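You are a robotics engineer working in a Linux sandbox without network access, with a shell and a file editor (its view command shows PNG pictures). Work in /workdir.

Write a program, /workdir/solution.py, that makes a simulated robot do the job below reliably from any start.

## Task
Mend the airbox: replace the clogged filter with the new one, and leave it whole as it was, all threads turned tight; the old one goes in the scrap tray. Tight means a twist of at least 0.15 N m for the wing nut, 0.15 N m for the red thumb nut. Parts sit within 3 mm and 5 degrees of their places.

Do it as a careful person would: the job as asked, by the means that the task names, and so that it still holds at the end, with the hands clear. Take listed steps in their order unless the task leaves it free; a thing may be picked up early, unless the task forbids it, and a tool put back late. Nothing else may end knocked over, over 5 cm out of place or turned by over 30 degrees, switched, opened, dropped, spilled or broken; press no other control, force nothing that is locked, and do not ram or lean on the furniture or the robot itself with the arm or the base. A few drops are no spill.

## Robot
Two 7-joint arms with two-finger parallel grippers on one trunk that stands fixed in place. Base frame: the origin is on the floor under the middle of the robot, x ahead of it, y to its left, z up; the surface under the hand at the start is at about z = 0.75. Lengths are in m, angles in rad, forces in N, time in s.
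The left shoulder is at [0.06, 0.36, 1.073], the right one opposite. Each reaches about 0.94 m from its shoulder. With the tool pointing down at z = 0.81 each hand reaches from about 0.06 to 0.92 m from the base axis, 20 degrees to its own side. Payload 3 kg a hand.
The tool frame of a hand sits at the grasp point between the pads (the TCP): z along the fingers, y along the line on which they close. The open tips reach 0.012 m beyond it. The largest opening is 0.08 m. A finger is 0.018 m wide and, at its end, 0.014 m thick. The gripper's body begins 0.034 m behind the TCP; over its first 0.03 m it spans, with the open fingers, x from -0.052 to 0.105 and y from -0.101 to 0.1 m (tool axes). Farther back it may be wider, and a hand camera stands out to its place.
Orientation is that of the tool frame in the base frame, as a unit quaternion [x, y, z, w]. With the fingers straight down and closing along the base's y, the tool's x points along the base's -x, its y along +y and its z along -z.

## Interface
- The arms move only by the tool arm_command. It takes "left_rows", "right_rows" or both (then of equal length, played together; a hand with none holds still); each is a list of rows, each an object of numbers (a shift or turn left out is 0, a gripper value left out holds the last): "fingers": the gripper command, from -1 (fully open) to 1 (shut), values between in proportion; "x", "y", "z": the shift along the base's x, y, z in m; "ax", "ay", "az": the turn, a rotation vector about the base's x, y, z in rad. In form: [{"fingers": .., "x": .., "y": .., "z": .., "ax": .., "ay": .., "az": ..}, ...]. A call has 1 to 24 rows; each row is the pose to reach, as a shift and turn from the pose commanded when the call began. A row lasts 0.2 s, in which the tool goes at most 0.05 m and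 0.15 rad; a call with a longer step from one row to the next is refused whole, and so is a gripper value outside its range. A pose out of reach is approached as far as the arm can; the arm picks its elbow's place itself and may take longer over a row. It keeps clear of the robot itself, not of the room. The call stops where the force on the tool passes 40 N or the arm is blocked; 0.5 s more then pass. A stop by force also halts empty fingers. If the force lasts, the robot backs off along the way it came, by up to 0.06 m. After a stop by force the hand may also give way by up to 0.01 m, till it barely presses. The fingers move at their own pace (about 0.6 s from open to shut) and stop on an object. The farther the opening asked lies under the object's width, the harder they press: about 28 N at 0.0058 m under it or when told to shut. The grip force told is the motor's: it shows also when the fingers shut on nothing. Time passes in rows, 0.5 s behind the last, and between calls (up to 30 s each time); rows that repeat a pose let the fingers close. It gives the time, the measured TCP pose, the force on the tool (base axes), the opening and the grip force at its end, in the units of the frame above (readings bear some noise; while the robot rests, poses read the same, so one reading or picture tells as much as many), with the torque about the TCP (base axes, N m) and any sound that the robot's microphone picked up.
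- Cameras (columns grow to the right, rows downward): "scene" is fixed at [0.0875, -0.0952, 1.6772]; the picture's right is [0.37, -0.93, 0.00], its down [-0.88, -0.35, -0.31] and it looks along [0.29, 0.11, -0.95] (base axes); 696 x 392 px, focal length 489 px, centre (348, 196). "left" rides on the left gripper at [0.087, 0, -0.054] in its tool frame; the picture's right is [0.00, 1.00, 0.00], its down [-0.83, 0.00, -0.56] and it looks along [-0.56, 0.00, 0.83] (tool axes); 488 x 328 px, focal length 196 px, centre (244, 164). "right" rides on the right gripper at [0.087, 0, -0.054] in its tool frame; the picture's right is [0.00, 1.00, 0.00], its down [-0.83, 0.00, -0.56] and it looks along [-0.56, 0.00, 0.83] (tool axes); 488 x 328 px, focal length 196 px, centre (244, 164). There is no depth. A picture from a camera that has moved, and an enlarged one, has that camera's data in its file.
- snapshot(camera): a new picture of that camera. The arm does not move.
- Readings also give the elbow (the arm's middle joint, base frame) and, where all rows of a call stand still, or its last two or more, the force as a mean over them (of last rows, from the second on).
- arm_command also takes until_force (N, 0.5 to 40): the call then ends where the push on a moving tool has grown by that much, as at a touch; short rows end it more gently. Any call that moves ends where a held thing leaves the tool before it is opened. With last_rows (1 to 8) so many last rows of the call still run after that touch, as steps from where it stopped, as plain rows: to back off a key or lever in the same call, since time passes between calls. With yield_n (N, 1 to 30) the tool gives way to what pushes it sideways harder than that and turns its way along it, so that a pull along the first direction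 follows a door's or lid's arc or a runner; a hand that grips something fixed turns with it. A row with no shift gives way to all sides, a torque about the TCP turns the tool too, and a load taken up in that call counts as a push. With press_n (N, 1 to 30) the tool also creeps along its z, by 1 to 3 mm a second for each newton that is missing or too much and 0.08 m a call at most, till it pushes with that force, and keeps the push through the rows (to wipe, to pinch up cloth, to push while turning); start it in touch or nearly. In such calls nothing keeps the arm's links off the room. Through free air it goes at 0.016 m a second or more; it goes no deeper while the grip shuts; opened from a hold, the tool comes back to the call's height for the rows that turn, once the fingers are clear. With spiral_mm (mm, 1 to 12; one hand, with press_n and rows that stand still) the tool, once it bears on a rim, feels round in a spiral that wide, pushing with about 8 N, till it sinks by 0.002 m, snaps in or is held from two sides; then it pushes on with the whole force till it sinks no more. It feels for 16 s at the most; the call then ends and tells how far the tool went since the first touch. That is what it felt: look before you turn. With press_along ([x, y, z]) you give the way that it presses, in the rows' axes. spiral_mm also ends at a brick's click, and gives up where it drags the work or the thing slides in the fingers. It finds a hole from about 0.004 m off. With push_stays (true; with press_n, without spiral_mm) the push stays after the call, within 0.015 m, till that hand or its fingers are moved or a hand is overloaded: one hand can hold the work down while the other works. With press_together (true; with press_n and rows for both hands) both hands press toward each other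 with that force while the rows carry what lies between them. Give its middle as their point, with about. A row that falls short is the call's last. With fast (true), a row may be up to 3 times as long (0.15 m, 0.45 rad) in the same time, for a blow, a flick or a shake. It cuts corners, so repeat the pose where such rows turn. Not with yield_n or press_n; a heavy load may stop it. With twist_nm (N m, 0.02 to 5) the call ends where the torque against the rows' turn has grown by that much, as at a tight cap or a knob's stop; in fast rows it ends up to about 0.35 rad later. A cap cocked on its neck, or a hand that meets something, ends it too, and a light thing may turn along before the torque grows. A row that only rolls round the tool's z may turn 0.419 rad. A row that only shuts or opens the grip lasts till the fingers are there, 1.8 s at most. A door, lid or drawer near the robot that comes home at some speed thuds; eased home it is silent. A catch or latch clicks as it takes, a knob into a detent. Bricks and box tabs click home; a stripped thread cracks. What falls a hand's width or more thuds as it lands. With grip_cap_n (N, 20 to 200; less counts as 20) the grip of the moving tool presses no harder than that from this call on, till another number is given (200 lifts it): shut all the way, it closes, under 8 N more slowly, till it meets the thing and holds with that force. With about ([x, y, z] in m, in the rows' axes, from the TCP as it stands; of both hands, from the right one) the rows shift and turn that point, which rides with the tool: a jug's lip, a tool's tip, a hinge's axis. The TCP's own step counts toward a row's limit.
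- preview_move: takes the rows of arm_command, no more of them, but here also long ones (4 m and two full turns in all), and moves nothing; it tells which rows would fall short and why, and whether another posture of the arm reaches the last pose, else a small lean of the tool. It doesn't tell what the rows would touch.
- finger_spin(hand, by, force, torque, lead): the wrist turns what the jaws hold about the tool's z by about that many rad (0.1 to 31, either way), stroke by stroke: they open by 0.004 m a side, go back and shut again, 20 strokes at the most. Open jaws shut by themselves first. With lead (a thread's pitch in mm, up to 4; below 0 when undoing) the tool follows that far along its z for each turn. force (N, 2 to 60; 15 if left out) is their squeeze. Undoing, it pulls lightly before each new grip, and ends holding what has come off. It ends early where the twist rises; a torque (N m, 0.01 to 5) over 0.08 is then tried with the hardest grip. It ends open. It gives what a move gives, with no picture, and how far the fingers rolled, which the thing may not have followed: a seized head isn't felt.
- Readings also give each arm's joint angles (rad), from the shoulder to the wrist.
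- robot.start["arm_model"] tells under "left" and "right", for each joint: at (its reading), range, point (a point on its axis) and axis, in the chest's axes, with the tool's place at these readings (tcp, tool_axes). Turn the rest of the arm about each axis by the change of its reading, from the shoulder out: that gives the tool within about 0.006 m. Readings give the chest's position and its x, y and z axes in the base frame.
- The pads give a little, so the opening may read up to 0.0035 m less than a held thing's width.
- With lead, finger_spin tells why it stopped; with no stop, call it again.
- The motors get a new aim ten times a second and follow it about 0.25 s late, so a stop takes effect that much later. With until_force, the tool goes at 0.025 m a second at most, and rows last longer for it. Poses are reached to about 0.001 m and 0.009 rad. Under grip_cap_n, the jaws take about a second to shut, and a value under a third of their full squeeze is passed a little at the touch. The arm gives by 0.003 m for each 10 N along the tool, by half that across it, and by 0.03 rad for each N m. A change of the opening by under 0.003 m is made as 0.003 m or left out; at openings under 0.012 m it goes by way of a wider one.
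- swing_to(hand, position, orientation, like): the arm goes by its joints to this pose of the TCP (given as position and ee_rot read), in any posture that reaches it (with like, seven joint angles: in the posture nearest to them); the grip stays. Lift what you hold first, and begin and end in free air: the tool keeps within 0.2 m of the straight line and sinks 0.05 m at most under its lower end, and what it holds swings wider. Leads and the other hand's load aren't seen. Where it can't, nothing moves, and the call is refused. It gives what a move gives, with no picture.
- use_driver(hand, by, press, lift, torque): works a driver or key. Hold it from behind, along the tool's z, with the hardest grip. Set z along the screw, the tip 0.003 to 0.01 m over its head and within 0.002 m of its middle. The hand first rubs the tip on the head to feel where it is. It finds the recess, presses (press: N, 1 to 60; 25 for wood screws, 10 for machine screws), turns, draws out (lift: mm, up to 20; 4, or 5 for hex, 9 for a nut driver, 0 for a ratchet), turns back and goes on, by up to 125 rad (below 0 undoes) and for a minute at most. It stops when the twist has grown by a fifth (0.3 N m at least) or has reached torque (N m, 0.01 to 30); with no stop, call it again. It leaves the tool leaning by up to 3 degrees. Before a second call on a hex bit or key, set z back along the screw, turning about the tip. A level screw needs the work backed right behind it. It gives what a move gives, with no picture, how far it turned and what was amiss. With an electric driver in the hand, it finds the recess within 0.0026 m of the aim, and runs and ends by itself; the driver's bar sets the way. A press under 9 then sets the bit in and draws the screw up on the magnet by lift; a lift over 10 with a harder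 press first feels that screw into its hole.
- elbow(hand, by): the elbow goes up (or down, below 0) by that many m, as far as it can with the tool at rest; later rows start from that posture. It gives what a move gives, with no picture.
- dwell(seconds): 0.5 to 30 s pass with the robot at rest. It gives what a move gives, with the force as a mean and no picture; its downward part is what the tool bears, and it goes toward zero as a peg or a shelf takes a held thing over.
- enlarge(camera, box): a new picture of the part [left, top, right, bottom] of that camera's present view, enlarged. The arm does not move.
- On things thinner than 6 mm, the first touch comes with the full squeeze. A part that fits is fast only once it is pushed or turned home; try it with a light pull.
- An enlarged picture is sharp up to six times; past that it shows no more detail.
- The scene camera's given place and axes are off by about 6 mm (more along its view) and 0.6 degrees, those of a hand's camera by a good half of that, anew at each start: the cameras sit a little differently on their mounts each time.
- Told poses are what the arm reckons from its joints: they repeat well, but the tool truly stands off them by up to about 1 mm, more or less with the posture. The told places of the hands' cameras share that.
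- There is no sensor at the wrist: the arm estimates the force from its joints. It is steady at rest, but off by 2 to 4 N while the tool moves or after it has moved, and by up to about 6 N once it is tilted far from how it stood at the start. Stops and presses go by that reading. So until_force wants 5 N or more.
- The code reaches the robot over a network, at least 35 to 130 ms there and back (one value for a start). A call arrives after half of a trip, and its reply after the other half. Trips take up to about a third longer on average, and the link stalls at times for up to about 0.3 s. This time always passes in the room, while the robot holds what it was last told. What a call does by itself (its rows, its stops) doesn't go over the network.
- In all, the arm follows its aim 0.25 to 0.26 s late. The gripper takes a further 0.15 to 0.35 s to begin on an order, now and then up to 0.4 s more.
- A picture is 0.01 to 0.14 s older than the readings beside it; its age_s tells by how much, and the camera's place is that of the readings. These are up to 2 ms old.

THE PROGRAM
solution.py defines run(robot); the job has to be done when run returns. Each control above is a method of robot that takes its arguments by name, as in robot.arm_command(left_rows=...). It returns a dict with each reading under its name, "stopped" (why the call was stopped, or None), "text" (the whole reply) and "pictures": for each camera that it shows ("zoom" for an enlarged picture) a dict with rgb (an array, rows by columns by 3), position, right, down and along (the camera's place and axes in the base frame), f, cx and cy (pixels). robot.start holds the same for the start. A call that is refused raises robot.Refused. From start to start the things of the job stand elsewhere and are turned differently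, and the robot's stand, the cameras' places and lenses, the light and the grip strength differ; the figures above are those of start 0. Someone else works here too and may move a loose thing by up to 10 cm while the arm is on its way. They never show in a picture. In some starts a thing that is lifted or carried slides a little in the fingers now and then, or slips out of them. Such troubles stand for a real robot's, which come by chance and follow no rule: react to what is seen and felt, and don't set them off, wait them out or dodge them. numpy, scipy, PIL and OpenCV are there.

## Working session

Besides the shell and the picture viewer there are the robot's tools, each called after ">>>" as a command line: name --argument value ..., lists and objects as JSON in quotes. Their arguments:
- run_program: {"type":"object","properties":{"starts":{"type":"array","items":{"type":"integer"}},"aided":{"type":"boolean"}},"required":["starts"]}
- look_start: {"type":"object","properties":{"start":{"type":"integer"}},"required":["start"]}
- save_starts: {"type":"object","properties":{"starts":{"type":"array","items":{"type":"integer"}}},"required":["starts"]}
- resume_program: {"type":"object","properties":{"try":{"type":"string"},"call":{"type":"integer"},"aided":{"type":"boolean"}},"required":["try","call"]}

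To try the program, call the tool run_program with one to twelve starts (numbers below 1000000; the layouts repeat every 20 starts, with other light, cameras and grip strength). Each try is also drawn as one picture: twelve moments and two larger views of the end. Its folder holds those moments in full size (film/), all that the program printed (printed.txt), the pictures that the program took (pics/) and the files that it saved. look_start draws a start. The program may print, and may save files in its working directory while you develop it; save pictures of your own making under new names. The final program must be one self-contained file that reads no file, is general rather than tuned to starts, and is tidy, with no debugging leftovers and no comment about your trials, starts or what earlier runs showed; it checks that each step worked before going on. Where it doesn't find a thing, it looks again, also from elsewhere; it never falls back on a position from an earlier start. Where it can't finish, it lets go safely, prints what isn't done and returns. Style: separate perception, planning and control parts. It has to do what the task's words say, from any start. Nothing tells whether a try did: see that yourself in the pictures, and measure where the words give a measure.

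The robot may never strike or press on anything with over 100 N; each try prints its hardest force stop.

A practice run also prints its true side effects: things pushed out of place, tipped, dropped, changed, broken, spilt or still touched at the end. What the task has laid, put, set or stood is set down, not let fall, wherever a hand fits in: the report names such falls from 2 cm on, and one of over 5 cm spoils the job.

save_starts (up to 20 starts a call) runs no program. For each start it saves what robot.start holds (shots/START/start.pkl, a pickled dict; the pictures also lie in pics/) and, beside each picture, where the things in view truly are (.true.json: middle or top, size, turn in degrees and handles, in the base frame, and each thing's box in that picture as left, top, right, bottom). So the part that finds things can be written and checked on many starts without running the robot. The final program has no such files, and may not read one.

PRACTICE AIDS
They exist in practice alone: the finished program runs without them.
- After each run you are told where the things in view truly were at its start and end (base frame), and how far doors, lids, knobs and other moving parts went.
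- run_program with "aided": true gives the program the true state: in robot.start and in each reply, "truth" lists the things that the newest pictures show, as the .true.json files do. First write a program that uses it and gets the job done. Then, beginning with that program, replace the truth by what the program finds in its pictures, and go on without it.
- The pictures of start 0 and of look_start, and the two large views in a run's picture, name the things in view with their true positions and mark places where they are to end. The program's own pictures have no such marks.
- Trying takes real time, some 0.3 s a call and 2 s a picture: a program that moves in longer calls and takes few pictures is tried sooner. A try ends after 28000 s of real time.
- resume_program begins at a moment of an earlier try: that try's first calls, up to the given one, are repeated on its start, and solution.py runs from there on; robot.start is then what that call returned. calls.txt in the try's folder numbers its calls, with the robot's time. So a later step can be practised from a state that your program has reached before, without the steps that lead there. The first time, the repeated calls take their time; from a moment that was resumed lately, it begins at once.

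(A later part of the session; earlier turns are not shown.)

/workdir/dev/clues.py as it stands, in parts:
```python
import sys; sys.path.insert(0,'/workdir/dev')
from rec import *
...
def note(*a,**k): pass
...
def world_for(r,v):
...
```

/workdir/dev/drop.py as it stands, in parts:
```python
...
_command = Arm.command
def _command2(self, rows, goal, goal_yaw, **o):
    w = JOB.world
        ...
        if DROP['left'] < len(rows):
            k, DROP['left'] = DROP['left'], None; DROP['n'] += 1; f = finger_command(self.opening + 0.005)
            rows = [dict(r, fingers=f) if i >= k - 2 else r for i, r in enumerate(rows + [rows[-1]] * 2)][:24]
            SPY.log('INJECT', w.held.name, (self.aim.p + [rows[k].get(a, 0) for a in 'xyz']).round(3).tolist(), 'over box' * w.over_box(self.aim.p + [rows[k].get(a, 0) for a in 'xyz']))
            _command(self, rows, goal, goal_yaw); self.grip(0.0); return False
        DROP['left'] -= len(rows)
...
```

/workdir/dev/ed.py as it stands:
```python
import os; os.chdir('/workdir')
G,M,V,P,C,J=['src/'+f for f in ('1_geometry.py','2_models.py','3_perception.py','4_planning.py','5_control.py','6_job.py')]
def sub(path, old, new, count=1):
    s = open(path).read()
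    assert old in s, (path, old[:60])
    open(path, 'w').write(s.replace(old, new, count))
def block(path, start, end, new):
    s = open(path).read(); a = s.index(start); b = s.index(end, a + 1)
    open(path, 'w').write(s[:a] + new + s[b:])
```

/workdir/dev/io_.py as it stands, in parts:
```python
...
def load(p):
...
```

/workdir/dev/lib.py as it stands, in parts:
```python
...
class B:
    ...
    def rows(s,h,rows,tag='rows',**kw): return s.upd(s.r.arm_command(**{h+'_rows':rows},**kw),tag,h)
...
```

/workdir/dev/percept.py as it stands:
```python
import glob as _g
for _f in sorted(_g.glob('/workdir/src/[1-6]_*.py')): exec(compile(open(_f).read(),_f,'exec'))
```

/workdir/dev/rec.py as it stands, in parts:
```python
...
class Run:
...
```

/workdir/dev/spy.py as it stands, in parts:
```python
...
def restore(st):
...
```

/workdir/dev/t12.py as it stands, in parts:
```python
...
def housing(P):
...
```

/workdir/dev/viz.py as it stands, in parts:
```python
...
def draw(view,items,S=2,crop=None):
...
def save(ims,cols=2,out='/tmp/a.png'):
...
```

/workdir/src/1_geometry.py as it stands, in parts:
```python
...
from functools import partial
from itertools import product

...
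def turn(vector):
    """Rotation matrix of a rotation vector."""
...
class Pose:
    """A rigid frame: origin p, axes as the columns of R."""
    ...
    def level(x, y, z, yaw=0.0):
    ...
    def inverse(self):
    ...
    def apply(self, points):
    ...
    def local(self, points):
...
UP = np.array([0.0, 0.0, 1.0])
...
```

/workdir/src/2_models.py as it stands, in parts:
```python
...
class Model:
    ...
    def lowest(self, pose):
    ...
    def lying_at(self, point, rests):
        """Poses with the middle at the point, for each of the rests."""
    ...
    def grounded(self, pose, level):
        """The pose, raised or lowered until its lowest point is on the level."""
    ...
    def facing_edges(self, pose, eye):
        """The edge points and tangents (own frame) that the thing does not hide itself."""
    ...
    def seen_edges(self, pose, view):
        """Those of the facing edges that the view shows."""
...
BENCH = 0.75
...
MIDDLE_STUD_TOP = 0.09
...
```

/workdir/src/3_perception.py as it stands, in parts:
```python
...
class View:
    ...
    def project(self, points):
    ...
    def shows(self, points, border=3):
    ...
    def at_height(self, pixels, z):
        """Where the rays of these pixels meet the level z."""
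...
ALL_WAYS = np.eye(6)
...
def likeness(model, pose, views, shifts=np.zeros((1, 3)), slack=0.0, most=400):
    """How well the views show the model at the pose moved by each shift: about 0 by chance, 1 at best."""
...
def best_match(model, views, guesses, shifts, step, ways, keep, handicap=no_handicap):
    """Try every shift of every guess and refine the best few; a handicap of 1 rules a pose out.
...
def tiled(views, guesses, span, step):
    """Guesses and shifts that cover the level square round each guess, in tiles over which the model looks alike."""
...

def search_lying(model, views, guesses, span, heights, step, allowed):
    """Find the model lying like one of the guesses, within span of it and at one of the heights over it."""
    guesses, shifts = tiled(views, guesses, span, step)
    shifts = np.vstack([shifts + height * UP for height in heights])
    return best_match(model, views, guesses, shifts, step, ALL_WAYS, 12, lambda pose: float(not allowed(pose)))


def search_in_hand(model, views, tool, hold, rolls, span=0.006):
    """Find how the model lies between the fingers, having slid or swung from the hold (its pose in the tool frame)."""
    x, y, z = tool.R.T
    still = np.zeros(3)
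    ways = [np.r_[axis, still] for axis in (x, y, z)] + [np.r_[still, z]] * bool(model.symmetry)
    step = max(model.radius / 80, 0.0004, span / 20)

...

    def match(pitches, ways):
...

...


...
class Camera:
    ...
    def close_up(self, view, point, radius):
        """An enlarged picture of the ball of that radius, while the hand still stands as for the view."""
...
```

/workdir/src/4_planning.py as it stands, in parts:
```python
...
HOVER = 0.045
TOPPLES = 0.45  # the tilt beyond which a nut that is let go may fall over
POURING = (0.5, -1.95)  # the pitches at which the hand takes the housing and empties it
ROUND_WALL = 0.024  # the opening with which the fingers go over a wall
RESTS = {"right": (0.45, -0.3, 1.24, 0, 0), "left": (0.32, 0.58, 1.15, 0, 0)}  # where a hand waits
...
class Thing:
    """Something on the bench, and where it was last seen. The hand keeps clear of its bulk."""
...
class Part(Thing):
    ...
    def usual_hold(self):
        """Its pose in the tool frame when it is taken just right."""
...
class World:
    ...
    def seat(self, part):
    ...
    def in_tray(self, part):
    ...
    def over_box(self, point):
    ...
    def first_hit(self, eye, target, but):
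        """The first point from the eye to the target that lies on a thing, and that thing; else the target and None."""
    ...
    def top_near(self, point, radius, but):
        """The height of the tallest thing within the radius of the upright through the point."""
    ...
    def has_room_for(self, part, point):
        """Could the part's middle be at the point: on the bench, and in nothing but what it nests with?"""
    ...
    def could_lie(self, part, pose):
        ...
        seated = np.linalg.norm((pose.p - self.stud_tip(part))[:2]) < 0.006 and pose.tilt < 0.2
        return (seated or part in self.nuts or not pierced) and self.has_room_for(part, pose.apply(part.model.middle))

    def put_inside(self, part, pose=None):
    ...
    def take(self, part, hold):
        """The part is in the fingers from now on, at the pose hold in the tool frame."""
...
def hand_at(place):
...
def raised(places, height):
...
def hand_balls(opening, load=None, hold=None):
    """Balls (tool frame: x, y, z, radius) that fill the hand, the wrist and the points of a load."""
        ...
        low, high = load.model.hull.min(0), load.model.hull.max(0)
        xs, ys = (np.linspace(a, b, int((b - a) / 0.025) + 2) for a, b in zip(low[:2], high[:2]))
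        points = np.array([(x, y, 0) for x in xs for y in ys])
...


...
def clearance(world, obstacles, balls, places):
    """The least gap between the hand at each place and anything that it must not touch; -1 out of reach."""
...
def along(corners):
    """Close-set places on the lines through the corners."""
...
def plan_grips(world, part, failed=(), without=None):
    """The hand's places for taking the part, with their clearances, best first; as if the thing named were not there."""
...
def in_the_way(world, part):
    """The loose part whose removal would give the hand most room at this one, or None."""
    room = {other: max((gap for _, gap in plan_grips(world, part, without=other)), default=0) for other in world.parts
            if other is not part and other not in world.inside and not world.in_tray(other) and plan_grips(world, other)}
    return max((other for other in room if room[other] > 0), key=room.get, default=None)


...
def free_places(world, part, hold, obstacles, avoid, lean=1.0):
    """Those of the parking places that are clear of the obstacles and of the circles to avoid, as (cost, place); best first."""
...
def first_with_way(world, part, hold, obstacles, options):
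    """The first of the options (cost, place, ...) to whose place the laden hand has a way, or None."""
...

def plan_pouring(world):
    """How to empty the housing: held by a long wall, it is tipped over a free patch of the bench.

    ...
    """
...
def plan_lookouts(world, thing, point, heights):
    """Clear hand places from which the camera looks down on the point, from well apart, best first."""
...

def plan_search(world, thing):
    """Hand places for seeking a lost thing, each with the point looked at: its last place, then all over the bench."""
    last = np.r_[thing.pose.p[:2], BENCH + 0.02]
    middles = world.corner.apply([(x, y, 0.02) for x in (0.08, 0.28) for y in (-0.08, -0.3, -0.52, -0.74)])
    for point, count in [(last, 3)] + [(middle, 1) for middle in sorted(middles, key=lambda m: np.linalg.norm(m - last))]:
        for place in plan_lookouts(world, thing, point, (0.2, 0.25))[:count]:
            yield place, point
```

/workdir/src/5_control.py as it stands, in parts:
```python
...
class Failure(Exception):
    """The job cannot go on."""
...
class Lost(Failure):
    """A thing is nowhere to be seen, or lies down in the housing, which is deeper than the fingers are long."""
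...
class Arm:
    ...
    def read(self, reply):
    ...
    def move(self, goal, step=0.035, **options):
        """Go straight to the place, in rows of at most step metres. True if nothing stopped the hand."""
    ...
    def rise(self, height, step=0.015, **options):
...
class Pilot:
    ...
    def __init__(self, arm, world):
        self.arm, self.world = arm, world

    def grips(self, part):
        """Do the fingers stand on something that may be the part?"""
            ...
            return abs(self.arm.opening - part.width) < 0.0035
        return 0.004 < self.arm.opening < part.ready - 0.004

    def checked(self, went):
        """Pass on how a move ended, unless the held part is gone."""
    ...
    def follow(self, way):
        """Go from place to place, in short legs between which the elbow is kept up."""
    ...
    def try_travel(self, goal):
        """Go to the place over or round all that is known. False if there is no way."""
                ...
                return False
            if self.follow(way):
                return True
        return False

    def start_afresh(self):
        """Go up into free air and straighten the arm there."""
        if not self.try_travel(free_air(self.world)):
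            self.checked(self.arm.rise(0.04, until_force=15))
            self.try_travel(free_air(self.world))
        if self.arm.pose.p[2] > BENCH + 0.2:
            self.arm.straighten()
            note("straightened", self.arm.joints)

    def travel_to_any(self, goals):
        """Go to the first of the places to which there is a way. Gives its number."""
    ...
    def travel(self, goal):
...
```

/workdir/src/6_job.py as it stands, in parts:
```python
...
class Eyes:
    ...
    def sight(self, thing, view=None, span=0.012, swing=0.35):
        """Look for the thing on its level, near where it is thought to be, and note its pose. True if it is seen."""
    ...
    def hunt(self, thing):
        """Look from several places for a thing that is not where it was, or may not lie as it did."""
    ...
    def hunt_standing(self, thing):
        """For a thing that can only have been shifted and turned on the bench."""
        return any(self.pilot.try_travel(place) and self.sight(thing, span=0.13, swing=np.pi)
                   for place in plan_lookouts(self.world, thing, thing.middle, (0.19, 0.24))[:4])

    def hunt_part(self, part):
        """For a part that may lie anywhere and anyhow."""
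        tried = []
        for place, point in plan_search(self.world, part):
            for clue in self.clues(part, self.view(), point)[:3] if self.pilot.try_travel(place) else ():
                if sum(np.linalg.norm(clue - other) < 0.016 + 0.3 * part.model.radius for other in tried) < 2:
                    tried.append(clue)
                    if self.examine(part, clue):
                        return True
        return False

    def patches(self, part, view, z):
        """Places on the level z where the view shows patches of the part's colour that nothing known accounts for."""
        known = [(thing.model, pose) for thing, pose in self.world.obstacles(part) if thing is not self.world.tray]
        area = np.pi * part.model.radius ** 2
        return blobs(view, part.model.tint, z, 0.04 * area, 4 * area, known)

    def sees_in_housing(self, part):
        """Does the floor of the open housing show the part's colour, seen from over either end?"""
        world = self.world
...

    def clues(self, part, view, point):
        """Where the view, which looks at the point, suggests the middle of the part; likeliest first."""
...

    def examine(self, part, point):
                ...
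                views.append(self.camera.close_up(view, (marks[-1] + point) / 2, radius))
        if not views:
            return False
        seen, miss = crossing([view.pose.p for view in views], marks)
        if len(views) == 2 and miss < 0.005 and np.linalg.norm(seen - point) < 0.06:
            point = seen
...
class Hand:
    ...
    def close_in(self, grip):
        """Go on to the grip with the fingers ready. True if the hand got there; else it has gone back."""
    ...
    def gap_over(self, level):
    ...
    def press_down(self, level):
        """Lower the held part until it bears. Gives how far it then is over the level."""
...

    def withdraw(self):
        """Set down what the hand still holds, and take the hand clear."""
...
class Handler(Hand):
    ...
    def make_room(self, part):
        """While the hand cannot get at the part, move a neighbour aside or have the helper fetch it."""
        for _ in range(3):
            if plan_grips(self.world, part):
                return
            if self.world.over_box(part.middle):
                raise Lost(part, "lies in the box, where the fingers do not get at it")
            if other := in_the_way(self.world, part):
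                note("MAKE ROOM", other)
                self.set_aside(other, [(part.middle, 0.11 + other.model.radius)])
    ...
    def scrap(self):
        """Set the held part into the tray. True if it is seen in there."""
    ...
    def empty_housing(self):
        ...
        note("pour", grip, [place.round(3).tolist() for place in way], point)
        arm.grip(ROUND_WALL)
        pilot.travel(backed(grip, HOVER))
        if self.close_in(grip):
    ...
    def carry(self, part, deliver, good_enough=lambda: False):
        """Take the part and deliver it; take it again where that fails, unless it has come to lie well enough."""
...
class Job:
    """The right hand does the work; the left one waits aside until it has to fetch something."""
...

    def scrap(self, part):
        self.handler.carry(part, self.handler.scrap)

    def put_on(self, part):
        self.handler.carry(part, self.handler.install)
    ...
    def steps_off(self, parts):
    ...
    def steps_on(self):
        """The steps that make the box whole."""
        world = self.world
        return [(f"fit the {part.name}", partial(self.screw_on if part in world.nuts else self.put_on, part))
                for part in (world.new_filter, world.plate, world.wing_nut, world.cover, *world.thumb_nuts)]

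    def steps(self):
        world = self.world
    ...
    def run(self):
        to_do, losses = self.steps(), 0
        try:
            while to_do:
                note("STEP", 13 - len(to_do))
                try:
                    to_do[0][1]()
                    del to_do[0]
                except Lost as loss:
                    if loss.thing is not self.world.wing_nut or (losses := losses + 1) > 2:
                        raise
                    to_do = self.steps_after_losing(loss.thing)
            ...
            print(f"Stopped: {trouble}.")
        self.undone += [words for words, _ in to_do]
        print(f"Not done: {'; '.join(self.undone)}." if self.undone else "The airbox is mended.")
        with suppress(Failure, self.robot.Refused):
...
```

```bash
cd /workdir && cat > /tmp/e4.py <<'EOF'
import sys; sys.path.insert(0,'/workdir/dev')
from ed import *
block(P, 'def plan_search(', '\n\ndef NOTHING', '') if False else None
s=open(P).read(); s=s[:s.index('def plan_search(')]+'''def plan_search(world, thing):
    """The points at which to seek a lost thing, and in how many views: its last place, then all over the bench."""
    last = np.r_[thing.pose.p[:2], BENCH + 0.02]
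    middles = world.corner.apply([(x, y, 0.02) for x in (0.08, 0.28) for y in (-0.08, -0.3, -0.52, -0.74)])
    return [(last, 3)] + [(middle, 1 if thing.model.tint else 3)
                          for middle in sorted(middles, key=lambda m: np.linalg.norm(m - last))]
'''
open(P,'w').write(s)
sub(P, '''        return (seated or part in self.nuts or not pierced) and self.has_room_for(part, pose.apply(part.model.middle))
''', '''        borne = pose.tilt < STEEP or abs(part.model.lowest(pose) - BENCH - 0.002) < 0.008
        return (seated or part.small or borne and not pierced) and self.has_room_for(part, pose.apply(part.model.middle))
''')
sub(P, '''TOPPLES = 0.45''', '''STEEP = 0.8  # the tilt beyond which a part can only stand on the bench or on the housing's floor
TOPPLES = 0.45''')
block(J, "    def hunt_part(", "    def patches(", '''    def hunt_part(self, part):
        """For a part that may lie anywhere and anyhow."""
        tried = []
        for point, count in plan_search(self.world, part):
            views = list(islice(self.views_of(part, point, (0.2, 0.25)), count))
            for clue in (self.colour_clues if part.model.tint else self.shape_clues)(part, views, point):
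                if sum(np.linalg.norm(clue - other) < 0.016 + 0.3 * part.model.radius for other in tried) < 2:
                    tried.append(clue)
                    if self.examine(part, clue):
                        return True
        return False

    def views_of(self, thing, point, heights):
        """Views down on the point, from one side after the other."""
        for place in plan_lookouts(self.world, thing, point, heights)[:6]:
            if self.pilot.try_travel(place):
                yield self.view()

''')
sub(J, '''        return any(self.pilot.try_travel(place) and self.sight(thing, span=0.13, swing=np.pi)
                   for place in plan_lookouts(self.world, thing, thing.middle, (0.19, 0.24))[:4])
''', '''        return any(self.sight(thing, view, 0.13, np.pi) for view in self.views_of(thing, thing.middle, (0.19, 0.24)))
''')
block(J, "    def clues(", "        if not views:\n            return False\n        seen, miss", '''    def colour_clues(self, part, views, point):
        """Where the views, which look at the point, show the part's colour: places for its middle, likeliest first."""
        world, middle = self.world, part.model.middle[2]
        for view in views:
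            hits = [world.first_hit(view.pose.p, place, part) for place in self.patches(part, view, BENCH + middle)]
            clues = [view.at_height(view.project(hit), hit[2] + middle) if thing else hit
                     for hit, thing in hits if thing is not world.leaflet]
            note("clues", part, np.round(clues, 3).tolist(), peek=True)
            yield from sorted((c for c in clues if world.has_room_for(part, c)), key=lambda c: np.linalg.norm(c - point))[:3]

    def shape_clues(self, part, views, point):
        """The same by the part's edges: flat on the bench, leaning on something, on its seat, or on top of other things."""
        world, model = self.world, part.model.detailed
        flat, leaning = ([model.grounded(pose, BENCH) for pose in model.lying_at(point, rests)]
                         for rests in (model.rests[:1], model.rests[1:]))
        seated = model.lying_at(world.seat(part).p + model.middle, model.rests[:1])
        on_top = np.arange(0.012, world.top_near(point, model.radius + 0.04, part) - BENCH + 0.013, 0.01)
        for guesses, span, heights in ((flat, 0.16, [0.002]), (seated, 0.09, [0, 0.008, 0.016]), (leaning, 0.12, [0.002]),
                                       (flat, 0.09, on_top)):
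            if any(view.shows(guesses[0].p) for view in views):
                pose, score = search_lying(model, views, guesses, span, heights, 0.004, partial(world.could_lie, part))
                note("clues", part, pose, pose.tilt, span, score, peek=True)
                if score > 0.25:
                    yield pose.apply(model.middle)

    def examine(self, part, point):
        """Look at the point from two sides for the part, however it lies, and note its pose. True if it is there."""
        world, model, views, marks = self.world, part.model.detailed, [], []
        span, sure = 0.012 + 0.3 * model.radius, 0.6 if model.tint else 0.44 if part is world.cover else 0.53
        for view in islice(self.views_of(part, point, model.radius + np.array([0.08, 0.12, 0.17])), 2):
            patches = self.patches(part, view, point[2]) if part.small else []
            marks.append(next((p for p in patches if np.linalg.norm(p - point) < 0.05), point))
            radius = model.radius + span + np.linalg.norm(marks[-1] - point) / 2
            views.append(self.camera.close_up(view, (marks[-1] + point) / 2, radius))
''')
sub(G, "from itertools import product", "from itertools import islice, product")
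EOF
python3 /tmp/e4.py; cat > /tmp/t4.py <<'EOF'
src=open('/workdir/dev/clues.py').read().split("for run,name in")[0]; exec(src)
for run in sys.argv[1:]:
    r=Run(run); part=THINGS['end plate']; m=part.model; done=set()
    for l in r.log:
        q=re.match(r'examined c(\d+) end plate .*(\[[^\[]*\]) ([-\d.]+)$',l)
        if not q or q[1] in done: continue
        done.add(q[1]); tag=int(q[1]); point=np.array(eval(q[2])); z=[t for t in sorted(r.R) if t<=tag and 'zoom' in r.F[t]][-2:]
        vs=[r.view(t) for t in z]; w=world_for(r,vs[0]); w.inside=[p for p in w.inside if p is not part]
        T=[t for v in vs for t in v.rec['truth'] if 'end plate' in t['name']]; span=0.024; t0=time.time()
        pose,score=search_lying(m,vs,m.lying_at(point,m.rests),span,np.linspace(-.6,.6,9)*span,0.0015,partial(w.could_lie,part))
        print(run[4:],tag,q[3],'->',round(score,2),round(np.degrees(pose.tilt)),T and ((pose.apply(m.middle)-T[0]['centre'])*1000).round().tolist(),T and ((point-T[0]['centre'])*1000).round().tolist(),'%.0fs'%(time.time()-t0),flush=True)
EOF
(timeout 570 python3 /tmp/t4.py 049_start101 049_start103 049_start110 > /tmp/o1.txt 2>&1 & timeout 570 python3 /tmp/t4.py 049_start104 >/tmp/o2.txt 2>&1; wait; cat /tmp/o1.txt /tmp/o2.txt | cut -c1-200)
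```

```text
start101 424 0.3471 -> 0.35 6 [-39.0, 46.0, 33.0] [-51.0, 51.0, 38.0] 19s
start101 432 0.3481 -> 0.34 37 [-50.0, 55.0, 36.0] [-59.0, 49.0, 50.0] 19s
start101 440 0.1130 -> 0.11 35 [81.0, 90.0, -41.0] [68.0, 103.0, -25.0] 20s
start101 453 0.3273 -> 0.31 32 [-49.0, 42.0, 32.0] [-33.0, 20.0, 50.0] 20s
start101 461 0.4041 -> 0.41 37 [-44.0, 52.0, 26.0] [-27.0, 30.0, 28.0] 20s
start101 470 0.1381 -> 0.14 33 [37.0, 155.0, -36.0] [40.0, 179.0, -37.0] 20s
start101 486 0.3666 -> 0.36 4 [-67.0, 50.0, -44.0] [-78.0, 35.0, -33.0] 18s
start101 498 0.2406 -> 0.25 10 [-86.0, 33.0, 93.0] [-111.0, 53.0, 81.0] 20s
start101 505 0.3572 -> 0.36 36 [-45.0, 36.0, 27.0] [-48.0, 55.0, 24.0] 20s
start101 512 0.1100 -> 0.11 23 [39.0, 21.0, -45.0] [37.0, 44.0, -33.0] 19s
start101 524 0.3327 -> 0.34 35 [180.0, 111.0, 37.0] [162.0, 108.0, 50.0] 17s
start101 532 0.2036 -> 0.2 15 [32.0, -22.0, -37.0] [54.0, -26.0, -43.0] 17s
start101 544 0.1729 -> 0.19 33 [-13.0, -28.0, 47.0] [-39.0, -47.0, 34.0] 18s
start101 552 0.2738 -> 0.26 20 [3.0, -6.0, -36.0] [15.0, -19.0, -43.0] 16s
start101 570 0.2434 -> 0.69 81 [-85.0, 285.0, -0.0] [-70.0, 294.0, 17.0] 19s
start101 577 0.0000 -> 0.63 69 [1.0, 1.0, 0.0] [-3.0, 13.0, -10.0] 20s
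start101 586 0.2767 -> 0.27 20 [27.0, 290.0, -39.0] [53.0, 272.0, -33.0] 20s
start101 598 0.4634 -> 0.45 21 [95.0, 257.0, -44.0] [93.0, 258.0, -39.0] 18s
start101 605 0.2290 -> 0.37 62 [114.0, 285.0, -3.0] [92.0, 257.0, -22.0] 20s
start103 425 -0.8276 -> -0.8 9 [104.0, -92.0, -76.0] [106.0, -89.0, -78.0] 19s
start103 432 0.2243 -> 0.22 22 [-26.0, -13.0, -78.0] [-9.0, -16.0, -61.0] 19s
start103 443 0.1539 -> 0.17 53 [115.0, -83.0, -43.0] [104.0, -102.0, -58.0] 19s
start103 450 0.2128 -> 0.2 21 [-119.0, 127.0, 9.0] [-143.0, 103.0, 14.0] 19s
start103 463 0.8407 -> 0.84 0 [-0.0, 0.0, -0.0] [1.0, -0.0, 1.0] 20s
start103 661 0.7770 -> 0.78 0 [-1.0, 0.0, 1.0] [-1.0, 0.0, 1.0] 18s
start110 394 0.8586 -> 0.86 1 [0.0, 0.0, 0.0] [0.0, -1.0, -0.0] 18s
start104 440 0.1518 -> 0.15 39 [1.0, 10.0, -31.0] [11.0, 22.0, -39.0] 20s
start104 452 0.0000 -> 0.2 63 [-88.0, -3.0, -4.0] [-88.0, -30.0, -13.0] 18s
start104 459 0.2906 -> 0.3 1 [-105.0, 63.0, 32.0] [-104.0, 39.0, 28.0] 19s
start104 475 0.2991 -> 0.27 33 [-101.0, 73.0, 28.0] [-76.0, 55.0, 37.0] 19s
start104 483 0.1255 -> 0.37 65 [214.0, -229.0, 0.0] [205.0, -248.0, -14.0] 18s
start104 494 0.0000 -> 0.17 49 [-86.0, 103.0, 3.0] [-112.0, 108.0, -10.0] 20s
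start104 501 0.1522 -> 0.16 50 [-14.0, 8.0, -7.0] [5.0, 9.0, -23.0] 19s
start104 512 0.1963 -> 0.18 13 [-33.0, -217.0, -43.0] [-17.0, -240.0, -29.0] 20s
start104 520 0.2338 -> 0.25 37 [-111.0, -199.0, 91.0] [-130.0, -175.0, 77.0] 20s
start104 527 0.3331 -> 0.35 39 [-111.0, 71.0, 32.0] [-104.0, 50.0, 41.0] 19s
start104 545 0.2573 -> 0.26 36 [116.0, 143.0, 36.0] [92.0, 134.0, 51.0] 18s
start104 553 0.1972 -> 0.19 15 [1.0, 4.0, -19.0] [-13.0, 4.0, -34.0] 19s
start104 566 0.1838 -> 0.24 81 [-147.0, -380.0, 6.0] [-125.0, -356.0, -6.0] 18s
start104 578 0.3194 -> 0.32 33 [-118.0, 76.0, 45.0] [-138.0, 76.0, 60.0] 18s
start104 585 0.1682 -> 0.15 10 [-133.0, 30.0, -2.0] [-118.0, 6.0, -9.0] 19s
start104 600 0.1502 -> 0.14 36 [-15.0, 299.0, -23.0] [-7.0, 300.0, -38.0] 19s
start104 611 0.1462 -> 0.15 41 [] [] 20s
start104 621 0.1605 -> 0.15 20 [-7.0, 25.0, 38.0] [-10.0, 21.0, 39.0] 19s
start104 635 0.2462 -> 0.27 63 [-187.0, 319.0, 9.0] [-212.0, 343.0, 13.0] 19s
start104 642 0.3128 -> 0.31 24 [-113.0, 71.0, 30.0] [-128.0, 80.0, 33.0] 19s
```

```bash
cd /workdir && cat src/[1-9]_*.py > /tmp/all.py && python3 -m py_compile /tmp/all.py && echo compiled && grep -n "def shape_clues\|def views_of\|def colour_clues\|^STEEP" src/*.py && cat > /tmp/t5.py <<'EOF'
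src=open('/workdir/dev/clues.py').read().split("for run,name in")[0]; exec(src)
ims=[]
for run,tag,pt in (('049_start101',570,None),('049_start101',577,None),('049_start104',501,(0.622,-0.061,0.788)),('049_start104',553,(0.622,-0.061,0.788))):
    r=Run(run); part=THINGS['end plate']; m=part.model
    l=[l for l in r.log if l.startswith(f'examined c{tag} ')][0]; point=np.array(pt or eval(re.match(r'.*(\[[^\[]*\]) ([-\d.]+)$',l)[1]))
    vs=[r.view(t) for t in [t for t in sorted(r.R) if t<=tag and 'zoom' in r.F[t]][-2:]]; w=world_for(r,vs[0]); w.inside=[p for p in w.inside if p is not part]; span=.024
    pose,score=search_lying(m,vs,m.lying_at(point,m.rests),span,np.linspace(-.6,.6,9)*span,0.0015,partial(w.could_lie,part))
    print(run,tag,round(score,2),round(np.degrees(pose.tilt)),[(round(float(likeness(m,pose,[v])[0]),2),len(m.seen_edges(pose,v)[0]),len(m.facing_edges(pose,v.pose.p)[0])) for v in vs],flush=True)
    ims+=[draw(v,[(m,pose)],1) for v in vs]
save(ims,4)
EOF
python3 /tmp/t5.py
```

```text
compiled
src/4_planning.py:14:STEEP = 0.8  # the tilt beyond which a part can only stand on the bench or on the housing's floor
src/6_job.py:146:    def views_of(self, thing, point, heights):
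src/6_job.py:170:    def colour_clues(self, part, views, point):
src/6_job.py:180:    def shape_clues(self, part, views, point):
049_start101 570 0.69 81 [(0.53, 71, 71), (0.74, 148, 148)]
049_start101 577 0.63 69 [(0.64, 79, 79), (0.61, 167, 171)]
049_start104 501 0.48 63 [(0.56, 159, 159), (0.4, 170, 170)]
049_start104 553 0.69 67 [(0.63, 170, 170), (0.72, 179, 179)]
```

View /tmp/a.png

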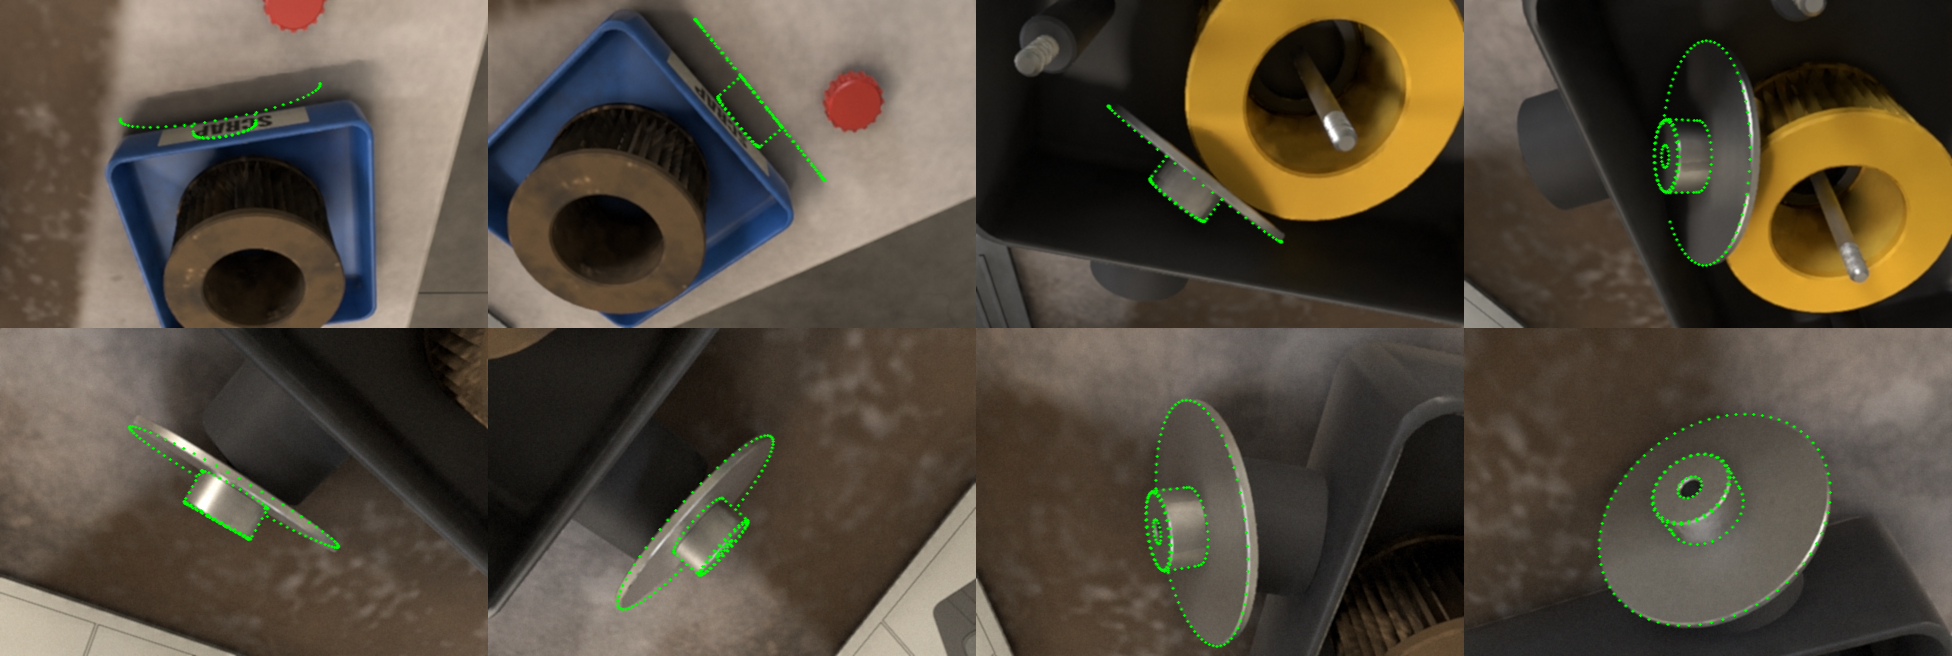

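```bash
cd /workdir && cat > /tmp/e5.py <<'EOF'
import sys; sys.path.insert(0,'/workdir/dev')
from ed import *
block(V, 'def search_lying(', 'def search_in_hand(', '''def search_lying(model, views, guesses, span, heights, step, allowed):
    """Find the model lying like one of the guesses, within span of it and at one of the heights over it."""
    def edge_on(pose):
        """A flat thing that no view faces is not told from any straight edge."""
        eyes = pose.local([view.pose.p for view in views])
        return model.height < model.radius / 2 and (eyes[:, 2] < 0.35 * np.linalg.norm(eyes, axis=1)).all()

    guesses, shifts = tiled(views, guesses, span, step)
    shifts = np.vstack([shifts + height * UP for height in heights])
    return best_match(model, views, guesses, shifts, step, ALL_WAYS, 12, lambda pose: float(edge_on(pose) or not allowed(pose)))


''')
sub(J, "np.array([0.08, 0.12, 0.17])), 2):", "np.array([0.08, 0.12, 0.17])), 2 if model.tint else 3):")
sub(J, "if len(views) == 2 and miss < 0.005", "if len(views) > 1 and miss < 0.005")
sub(J, "Look at the point from two sides for the part", "Look at the point from several sides for the part")

# the plate on edge
sub(P, '''def plan_pouring(''', '''def plan_pinch(world, plate):
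    """The grip on the top of the plate, which stands on edge, and the plate's hold once the pads have squared it; or None."""
    axis = plate.pose.R[:, 2]
    front = np.r_[axis[:2], 0] / np.hypot(*axis[:2])
    top = plate.pose.apply(0.0013 * UP) + plate.model.radius * np.cross(axis, np.cross(UP, front))
    walls = (Thing("walls", world.housing.model), world.housing.pose)
    obstacles = [walls if thing is world.housing else (thing, pose) for thing, pose in world.obstacles(but=plate)]
    yaws = sorted(np.arctan2(-front[0], front[1]) + np.pi * np.arange(-1, 2), key=lambda yaw: abs(yaw - 0.6))
    for depth, aside, yaw in product((0.016, 0.012, 0.008, 0.005), (0.012, 0.006, 0), yaws):
        grip = np.r_[top + aside * front + (0.012 - depth) * UP, yaw, 0]
        stages = [(plate.ready, grip), (0.004, grip), (plate.ready, raised(grip, HOVER))]
        if all(clearance(world, obstacles, hand_balls(opening), place[None])[0] > 0.001 for opening, place in stages):
            hanging = Pose(top + aside * front - plate.model.radius * UP, np.c_[-UP, np.cross(UP, front), front])
            return grip, hand_at(grip).inverse() * hanging
    return None


def plan_laying(world):
    """Where the pinched plate is stood on the bench, and where the open hand then goes to lay it on its back; or None."""
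    plate, hold, obstacles, options = world.held, world.hold, world.obstacles(), []
    for cost, place in free_places(world, plate, plate.usual_hold(), obstacles, ())[::4][:100]:
        hanging = hand_at(place) * hold
        front = hanging.R[:, 2]
        start = raised(place, BENCH - plate.model.lowest(hanging)) + np.r_[plate.model.radius * front, 0, 0]
        end = np.r_[place[:2] - 0.055 * front[:2], BENCH + 0.04, place[3:]]
        if clearance(world, obstacles, hand_balls(ROUND_WALL), along([start, end, raised(end, HOVER)])).min() > 0.01:
            options.append((cost, start, end))
    best = first_with_way(world, plate, hold, obstacles, options)
    return best and best[1:]


def plan_pouring(''')
sub(P, '''        xs, ys = (np.linspace''', '''        xs, ys = (np.linspace''')
sub(C, '''        return 0.004 < self.arm.opening < part.ready - 0.004
''', '''        return (0.001 if part is self.world.plate else 0.004) < self.arm.opening < part.ready - 0.004
''')
sub(J, '''            if self.world.over_box(part.middle):
                raise Lost(part, "lies in the box, where the fingers do not get at it")
            if other := in_the_way(self.world, part):
''', '''            if part is self.world.plate and part.pose.tilt > STEEP and (pinch := plan_pinch(self.world, part)):
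                self.lay_flat(part, *pinch)
                self.eyes.hunt(part)
            elif self.world.over_box(part.middle):
                raise Lost(part, "lies in the box, where the fingers do not get at it")
            elif other := in_the_way(self.world, part):
''')
sub(J, '''        """While the hand cannot get at the part, move a neighbour aside or have the helper fetch it."""
        for _ in range(3):''', '''        """While the hand cannot get at the part: lay it flat, move a neighbour aside, or have the helper fetch it."""
        for _ in range(4):''')
sub(J, '''    def withdraw(self):''', '''    def lay_flat(self, plate, grip, hold):
        """Take the plate, which stands on edge, by its top; stand it on a free spot, and lower it there onto its back."""
        arm, world, pilot = self.arm, self.world, self.pilot
        arm.grip(plate.ready)
        pilot.travel(raised(grip, HOVER))
        note("pinch", plate, grip.round(3).tolist())
        if not self.close_in(grip):
            return
        arm.grip(0.008)
        arm.grip(0.0)
        if not pilot.grips(plate):
            arm.grip(plate.ready)
            arm.rise(HOVER)
            return
        world.take(plate, hold)
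        pilot.checked(arm.rise(BENCH + MIDDLE_STUD_TOP + 0.012 - plate.model.lowest(arm.pose * hold), 0.008))
        if not (way := plan_laying(world)):
            raise Failure(f"there is no room to lay the {plate.name} down")
        pilot.travel(raised(way[0], 0.02))
        self.press_down(BENCH)
        note("stood", plate, self.gap_over(BENCH), arm.opening, peek=True)
        world.held, plate.pose = None, Pose(np.r_[(way[0] + way[1])[:2] / 2, BENCH])
        arm.grip(ROUND_WALL / 2)
        arm.move(way[1], step=0.006, until_force=12)
        arm.rise(HOVER)
        note("laid", plate, peek=True)

    def withdraw(self):''')
# the filter may be lifted out of the tray to get at a nut, and is then put back
sub(P, " and not world.in_tray(other) and plan_grips(world, other)}", " and plan_grips(world, other)}")
sub(J, '''        return [(f"fit the {part.name}", partial(self.screw_on if part in world.nuts else self.put_on, part))
                for part in (world.new_filter, world.plate, world.wing_nut, world.cover, *world.thumb_nuts)]
''', '''        return [(f"fit the {part.name}", partial(self.screw_on if part in world.nuts else self.put_on, part))
                for part in (world.new_filter, world.plate, world.wing_nut, world.cover, *world.thumb_nuts)
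                ] + self.steps_off([world.old_filter])
''')
sub(J, '''        """The steps that make the box whole."""''', '''        """The steps that make the box whole, and leave the clogged filter in the tray even if it had to make room meanwhile."""''')
sub(J, '''    def scrap(self, part):
        self.handler.carry(part, self.handler.scrap)
''', '''    def scrap(self, part):
        if part in self.world.inside or not self.world.in_tray(part):
            self.handler.carry(part, self.handler.scrap)
''')
sub(J, 'note("STEP", 13 - len(to_do))', 'note("STEP", 14 - len(to_do))')
sub(J, "        self.undone += [words for words, _ in to_do]\n", "        self.undone += self.left_over(to_do)\n") if False else None
EOF
python3 /tmp/e5.py; cat dev/x5.py; grep -n "def in_tray" -A3 src/4_planning.py
```

```text
ST = pickle.loads(%r)
def _run(robot):
    job = Job(robot); restore(ST)
    left = job.handler.helper.arm
    steps_ = job.steps()[%d:]
    job.steps = lambda: steps_
    job.run()
133:    def in_tray(self, part):
134-        return np.abs(self.tray.pose.local(part.pose.p)).max() < 0.025
135-
136-    def over_box(self, point):
```

```bash
cd /workdir && cat > /tmp/e6.py <<'EOF'
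import sys; sys.path.insert(0,'/workdir/dev')
from ed import *
sub(J, '''world.cover, *world.thumb_nuts)
                ] + self.steps_off([world.old_filter])
''', '''world.cover, *world.thumb_nuts)]
''')
sub(J, '''        """The steps that make the box whole, and leave the clogged filter in the tray even if it had to make room meanwhile."""''', '''        """The steps that make the box whole."""''')
sub(J, '''        if part in self.world.inside or not self.world.in_tray(part):
            self.handler.carry(part, self.handler.scrap)
''', '''        self.handler.carry(part, self.handler.scrap)
''')
sub(J, 'note("STEP", 14 - len(to_do))', 'note("STEP", 13 - len(to_do))')
sub(J, '''        to_do, losses = self.steps(), 0
''', '''        world, to_do, losses = self.world, self.steps(), 0
''')
sub(J, '''                    del to_do[0]
''', '''                    del to_do[0]
                    if world.old_filter not in world.inside and not world.in_tray(world.old_filter):  # it had to make room
                        to_do = self.steps_off([world.old_filter]) + to_do
''')
sub(J, "if loss.thing is not self.world.wing_nut or", "if loss.thing is not world.wing_nut or")
block(P, '''    walls = (Thing("walls"''', "    return None\n\n\ndef plan_laying", '''    hollow = Thing("hollow housing", world.housing.model, world.housing.model.solids + world.housing.bulk[1:])
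    obstacles = [(hollow if thing is world.housing else thing, pose) for thing, pose in world.obstacles(but=plate)]
    yaws = sorted(np.arctan2(-front[0], front[1]) + np.pi * np.arange(-1, 3), key=lambda yaw: abs(yaw - 0.6))
    for depth, aside, yaw in product((0.016, 0.012, 0.008, 0.005), (0.006, 0.009), yaws):
        grip = np.r_[top + aside * front + (0.012 - depth) * UP, yaw, 0]
        stages = [(ROUND_WALL, grip), (0.004, grip), (ROUND_WALL, raised(grip, HOVER))]
        if all(clearance(world, obstacles, hand_balls(opening), place[None])[0] > 0 for opening, place in stages):
            hanging = Pose(top + aside * front - plate.model.radius * UP, np.c_[-UP, np.cross(UP, front), front])
            return grip, hand_at(grip).inverse() * hanging
''')
sub(J, '''        arm.grip(plate.ready)
        pilot.travel(raised(grip, HOVER))''', '''        arm.grip(ROUND_WALL)
        pilot.travel(raised(grip, HOVER))''')
sub(J, '''        arm.grip(0.008)
        arm.grip(0.0)
        if not pilot.grips(plate):
            arm.grip(plate.ready)''', '''        arm.grip(0.0)
        if not pilot.grips(plate):
            arm.grip(ROUND_WALL)''')
sub(J, "arm.grip(ROUND_WALL / 2)", "arm.grip(ROUND_WALL)")
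sub(P, "ROUND_WALL = 0.024  # the opening with which the fingers go over a wall", "ROUND_WALL = 0.024  # the opening with which the fingers go over a wall or the plate's edge")
EOF
python3 /tmp/e6.py; grep -ho "STOP .*" runs/04[0-9]_start*/log.txt | sed 's/[0-9.]\+/N/g' | cut -c1-70 | sort | uniq -c | sort -rn | head -12; grep -n "STOP" runs/049_start107/log.txt | head -8 | cut -c1-200
```

```text
    252 STOP row N : force on tool changed by as much as was asked; comma 
     30 STOP row N : force on tool passed its limit at N N (readings are 
      7 STOP row N : force on tool changed by as much as was asked; comm 
      3 STOP row N : held thing left tool; commanded pose is now measured 
      2 STOP row N : held thing left tool; commanded pose is now measured thud
      1 STOP row N (left hand): force on tool changed by as much as was a 
98:  c114 t186 n7 {'until_force': 6} p[0.449, -0.3565, 0.7663] y2.10 F[1.1, -0.7, 0.4] Mz0.12 w0.0231 g29.2 q0.3,0.2 STOP row 6 : force on tool changed by as much as was asked; comma 
159:  c178 t320 n7 {'until_force': 6} p[0.5694, 0.1846, 0.765] y-0.00 F[1.0, -1.3, 0.3] Mz0.1 w0.0231 g29.0 q1.0,0.1 STOP row 7 : force on tool changed by as much as was asked; comma 
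207:  c223 t421 n3  p[0.5727, -0.2048, 0.8581] y1.30 F[0.9, -0.4, 3.7] Mz0.04 w0.0525 g26.9 q0.3,0.4 STOP row 3 : force on tool passed its limit at 52 N (readings are 
210:  c226 t424 n2  p[0.5706, -0.2053, 0.8586] y1.31 F[1.0, 1.2, 4.6] Mz0.09 w0.0525 g27.7 q0.3,0.4 STOP row 2 : force on tool passed its limit at 44 N (readings are 
215:  c231 t429 n3  p[0.5723, -0.2046, 0.8585] y1.31 F[1.1, 1.2, 2.3] Mz-0.04 w0.0525 g27.2 q0.3,0.4 STOP row 3 : force on tool passed its limit at 43 N (readings are 
234:  c249 t449 n2  p[0.5708, -0.2051, 0.8592] y1.31 F[0.6, -0.6, 2.6] Mz0.05 w0.0524 g27.0 q0.3,-0.4 STOP row 2 : force on tool passed its limit at 40 N (readings are 
236:  c251 t451 n2  p[0.5714, -0.2046, 0.858] y1.31 F[-0.8, -0.7, 2.4] Mz-0.2 w0.0524 g26.5 q0.3,-0.4 STOP row 2 : force on tool passed its limit at 43 N (readings are 
241:  c256 t456 n3  p[0.5716, -0.2034, 0.8579] y1.31 F[0.4, 1.0, 1.4] Mz-0.05 w0.0524 g26.1 q0.3,-0.4 STOP row 3 : force on tool passed its limit at 43 N (readings are 
```

```bash
cd /workdir && cat > /tmp/t6.py <<'EOF'
src=open('/workdir/dev/clues.py').read().split("for run,name in")[0]; exec(src)
for run,tag,c,ax in (('049_start101',577,(0.419,-0.106,0.794),(0.6882,-0.6241,0.37)),('049_start104',553,(0.622,-0.061,0.790),(0.9157,-0.0936,0.3907))):
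    r=Run(run); part=THINGS['end plate']; m=part.model; v=r.view(tag); w=world_for(r,v); w.inside=[p for p in w.inside if p is not part]; w.held=None
    R=turn(np.arctan2(ax[1],ax[0])*UP)@turn((0,np.arccos(ax[2]),0)); part.pose=Pose(np.array(c)-R@m.middle,R)
    print(run,'grips',[(p.round(2).tolist(),round(g,4)) for p,g in plan_grips(w,part)[:2]])
    p=plan_pinch(w,part); print(' pinch',p and (p[0].round(3),p[1].p.round(4),p[1].R.round(1).tolist()))
    if p: w.take(part,p[1]); t0=time.time(); print(' lay',np.round(plan_laying(w),3),time.time()-t0)
EOF
python3 /tmp/t6.py
```

```text
049_start101 grips []
 pinch (array([ 0.408, -0.096,  0.825,  0.834,  0.   ]), array([0.    , 0.    , 0.0362]), [[0.0, -1.0, 0.0], [0.0, 0.0, -1.0], [1.0, 0.0, 0.0]])
 lay [[ 0.425 -0.272  0.826  1.571  0.   ]
 [ 0.33  -0.272  0.79   1.571 -0.   ]] 0.49031829833984375
049_start104 grips [([0.63, -0.06, 0.79, -0.1, 0.6], np.float64(0.0103)), ([0.63, -0.06, 0.79, 3.04, -0.4], np.float64(0.0079))]
 pinch (array([ 0.607, -0.059,  0.821,  1.469,  0.   ]), array([0.    , 0.    , 0.0362]), [[0.0, -1.0, -0.0], [0.0, 0.0, -1.0], [1.0, 0.0, 0.0]])
 lay [[ 0.67  -0.219  0.826  0.     0.   ]
 [ 0.67  -0.123  0.79   0.    -0.   ]] 0.35277271270751953
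```

```bash
cd /workdir && cat > /tmp/e7.py <<'EOF'
import sys; sys.path.insert(0,'/workdir/dev')
from ed import *
sub(C, '''        self.arm, self.world = arm, world

    def grips''', '''        self.arm, self.world, self.knocks = arm, world, 0

    def grips''')
sub(C, '''            if self.follow(way):
                return True
        return False

    def start_afresh''', '''            if self.follow(way):
                return True
            if "limit" in (arm.stopped or ""):
                self.recoil()
        return False

    def recoil(self):
        """Rise from something that the hand has run into; give up if that happens again and again."""
        self.knocks += 1
        self.checked(self.arm.rise(0.05, until_force=15))
        if self.knocks > 3:
            raise Failure("the hand keeps running into something that it has not seen")

    def start_afresh''')
sub('dev/drop.py', "enumerate(rows + [rows[-1]] * 2)][:24]", "enumerate(rows + [rows[-1]] * 2)][:min(k + 2, 24)]")
sub('dev/drop.py', "_command(self, rows, goal, goal_yaw); self.grip(0.0)", "_command(self, rows, goal, goal_yaw); self.aim, self.aim_yaw = self.pose, self.yaw; self.grip(0.0)")
EOF
python3 /tmp/e7.py; python3 dev/final.py; awk 'length>128{print FILENAME": "FNR}' src/*.py; rm -rf /tmp/src_050; cp -r src /tmp/src_050; grep -n "INJECT end plate" -A6 runs/049_start101/log.txt | cut -c1-150; sed -n '405,414p' runs/049_start101/calls.txt | cut -c1-120; python3 - <<'EOF'
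import pickle
for r in ('101','104','106'): print(r,{k:v['n'] for k,v in pickle.load(open(f'/workdir/runs/049_start{r}/states.pkl','rb')).items()})
EOF
```

```text
unused in no_handicap {'pose'}
unused in any_grips {'world'}
unused in flanks {'eye'}
never used: []
undefined: []
2490 lines; longest 131
src/4_planning.py: 586
379:INJECT end plate [0.381, -0.062, 0.882] over box
380-  c406 t673 n9  p[0.3817, -0.0617, 0.8818] y-0.23 F[-1.0, -0.2, -0.3] Mz0.15 w0.0301 g0.0 q0.0,0.6  
381-  c407 t674 n1  p[0.3817, -0.0618, 0.8818] y-0.23 F[-1.1, -0.1, -0.3] Mz0.13 w0.0 g27.2 q0.0,0.6  
382-  c408 t676 n0 {'seconds': 1.5} p[0.3817, -0.0618, 0.8818] y-0.23 F[-1.1, -0.2, -0.2] Mz0.14 w0.0 g27.4 q0.0,0.6  
383-SLIPPED c409 end plate [ 0.38 -0.06  0.88] T([0.419, -0.106, 0.792], -78.0, 68) H([0.395, -0.066], -104.0)
384-  c410 t678 n1  p[0.3817, -0.0618, 0.8818] y-0.23 F[-1.2, -0.1, -0.2] Mz0.17 w0.0443 g0.0 q0.0,0.6  
385-  c411 t679 n4  p[0.3812, -0.0611, 0.9263] y-0.23 F[0.1, -0.3, -0.5] Mz0.04 w0.0443 g0.0 q-0.1,0.6  
405 670.8 s arm_command
406 673.2 s arm_command
407 674.4 s arm_command
408 676.4 s dwell
409 676.5 s snapshot
410 677.7 s arm_command
411 679.1 s arm_command
412 680.1 s arm_command
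413 681.0 s elbow
414 681.9 s arm_command
101 {0: 0, 1: 28, 2: 117, 3: 183, 4: 206, 5: 273, 6: 295, 7: 322, 8: 389}
104 {0: 0, 1: 28, 2: 88, 3: 153, 4: 413}
106 {0: 0, 1: 28, 2: 92, 3: 158}
```

```bash
cd /workdir && sed -n 586p src/4_planning.py && cat > dev/res2.py <<'EOF'
# go on after logged slips: python3 dev/res2.py RUN:CALL:STEP:PART[:NSTEPS] ...
import sys,pickle,os
S={}
for a in sys.argv[1:]:
    run,call,step,part,*n=a.split(':'); t=float([l for l in open(f'runs/{run}/calls.txt') if l.split()[0]==call][0].split()[1])
    S[t]=(pickle.load(open(f'runs/{run}/states.pkl','rb'))[int(step)],int(step),part,int(n[0]) if n else 99)
open('/tmp/res.py','w').write('''
ST = pickle.loads(%r)
def _run(robot):
    job = Job(robot); st, k, name, n = ST[min(ST, key=lambda t: abs(t - robot.start['t']))]; restore(st)
    w, h = job.world, job.handler; h.arm.aim, h.arm.aim_yaw = h.arm.pose, h.arm.yaw; part = [p for p in w.parts if name in p.name][0]
    w.inside = [p for p in w.inside if p is not part]; part.pose = Pose.level(*h.arm.pose.p[:2], BENCH, part.pose.yaw)
    steps_ = [('hunt', lambda: h.eyes.hunt(part))] + job.steps()[k:k + n]
    job.steps = lambda: steps_
    job.run()
''' % pickle.dumps(S))
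os.system('sh dev/build.sh /tmp/res.py')
EOF
grep -n "SLIPPED" -A2 runs/049_start104/log.txt runs/049_start106/log.txt | cut -c1-130 | tail -12
```

```text
            if min(clearance(world, obstacles, hand, grip[None])[0], clearance(world, obstacles, laden, along(way)).min()) > 0.005:
--
runs/049_start104/log.txt:381:SLIPPED c427 end plate [ 0.67 -0.18  0.88] T([0.622, -0.061, 0.788], -102.0, 66) H([0.532, -0.001], 
runs/049_start104/log.txt-382-  c428 t758 n1  p[0.6694, -0.1788, 0.8808] y-0.01 F[-0.1, 0.1, -0.1] Mz-0.04 w0.044 g0.1 q0.5,-0.1  
runs/049_start104/log.txt-383-  c429 t759 n4  p[0.669, -0.1789, 0.9268] y-0.01 F[0.2, 1.0, -0.9] Mz-0.05 w0.044 g0.0 q0.4,-0.1  
--
runs/049_start106/log.txt:157:SLIPPED c171 cover [ 0.34 -0.08  0.87] T([0.345, -0.077, 0.836], -100.0, 0) H([0.359, -0.08], -100.0
runs/049_start106/log.txt-158-  c172 t322 n1  p[0.3446, -0.077, 0.8721] y-0.18 F[0.1, -0.8, -1.9] Mz-0.05 w0.0739 g0.2 q-0.0,0.1  
runs/049_start106/log.txt-159-  c173 t324 n4  p[0.3446, -0.077, 0.9177] y-0.18 F[0.8, -0.1, -1.2] Mz-0.09 w0.0739 g0.1 q-0.2,0.1  
--
runs/049_start106/log.txt:184:SLIPPED c200 cover [ 0.37 -0.26  0.88] T([0.46, -0.155, 0.805], -94.0, 35) H([0.359, -0.08], -100.0)
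runs/049_start106/log.txt-185-  c201 t412 n1  p[0.3727, -0.258, 0.884] y-0.48 F[0.9, 0.8, -1.3] Mz0.09 w0.0739 g0.1 q-0.3,-0.1  
runs/049_start106/log.txt-186-  c202 t413 n4  p[0.3725, -0.2582, 0.929] y-0.48 F[0.4, 0.0, -1.2] Mz-0.05 w0.0739 g0.1 q-0.4,-0.1  
```

```bash
cd /workdir && python3 - <<'EOF'
import sys; sys.path.insert(0,'/workdir/dev')
from ed import *
sub(P, '''            if min(clearance(world, obstacles, hand, grip[None])[0], clearance(world, obstacles, laden, along(way)).min()) > 0.005:
''', '''            gaps = np.r_[clearance(world, obstacles, hand, grip[None]), clearance(world, obstacles, laden, along(way))]
            if gaps.min() > 0.005:
''')
EOF
python3 dev/res2.py 049_start101:411:8:plate:1 049_start104:429:4:plate:1 049_start106:202:3:cover:0; ls -la solution.py
```

```text
-rw-r--r-- 1 agent agent 147245 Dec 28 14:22 solution.py
```

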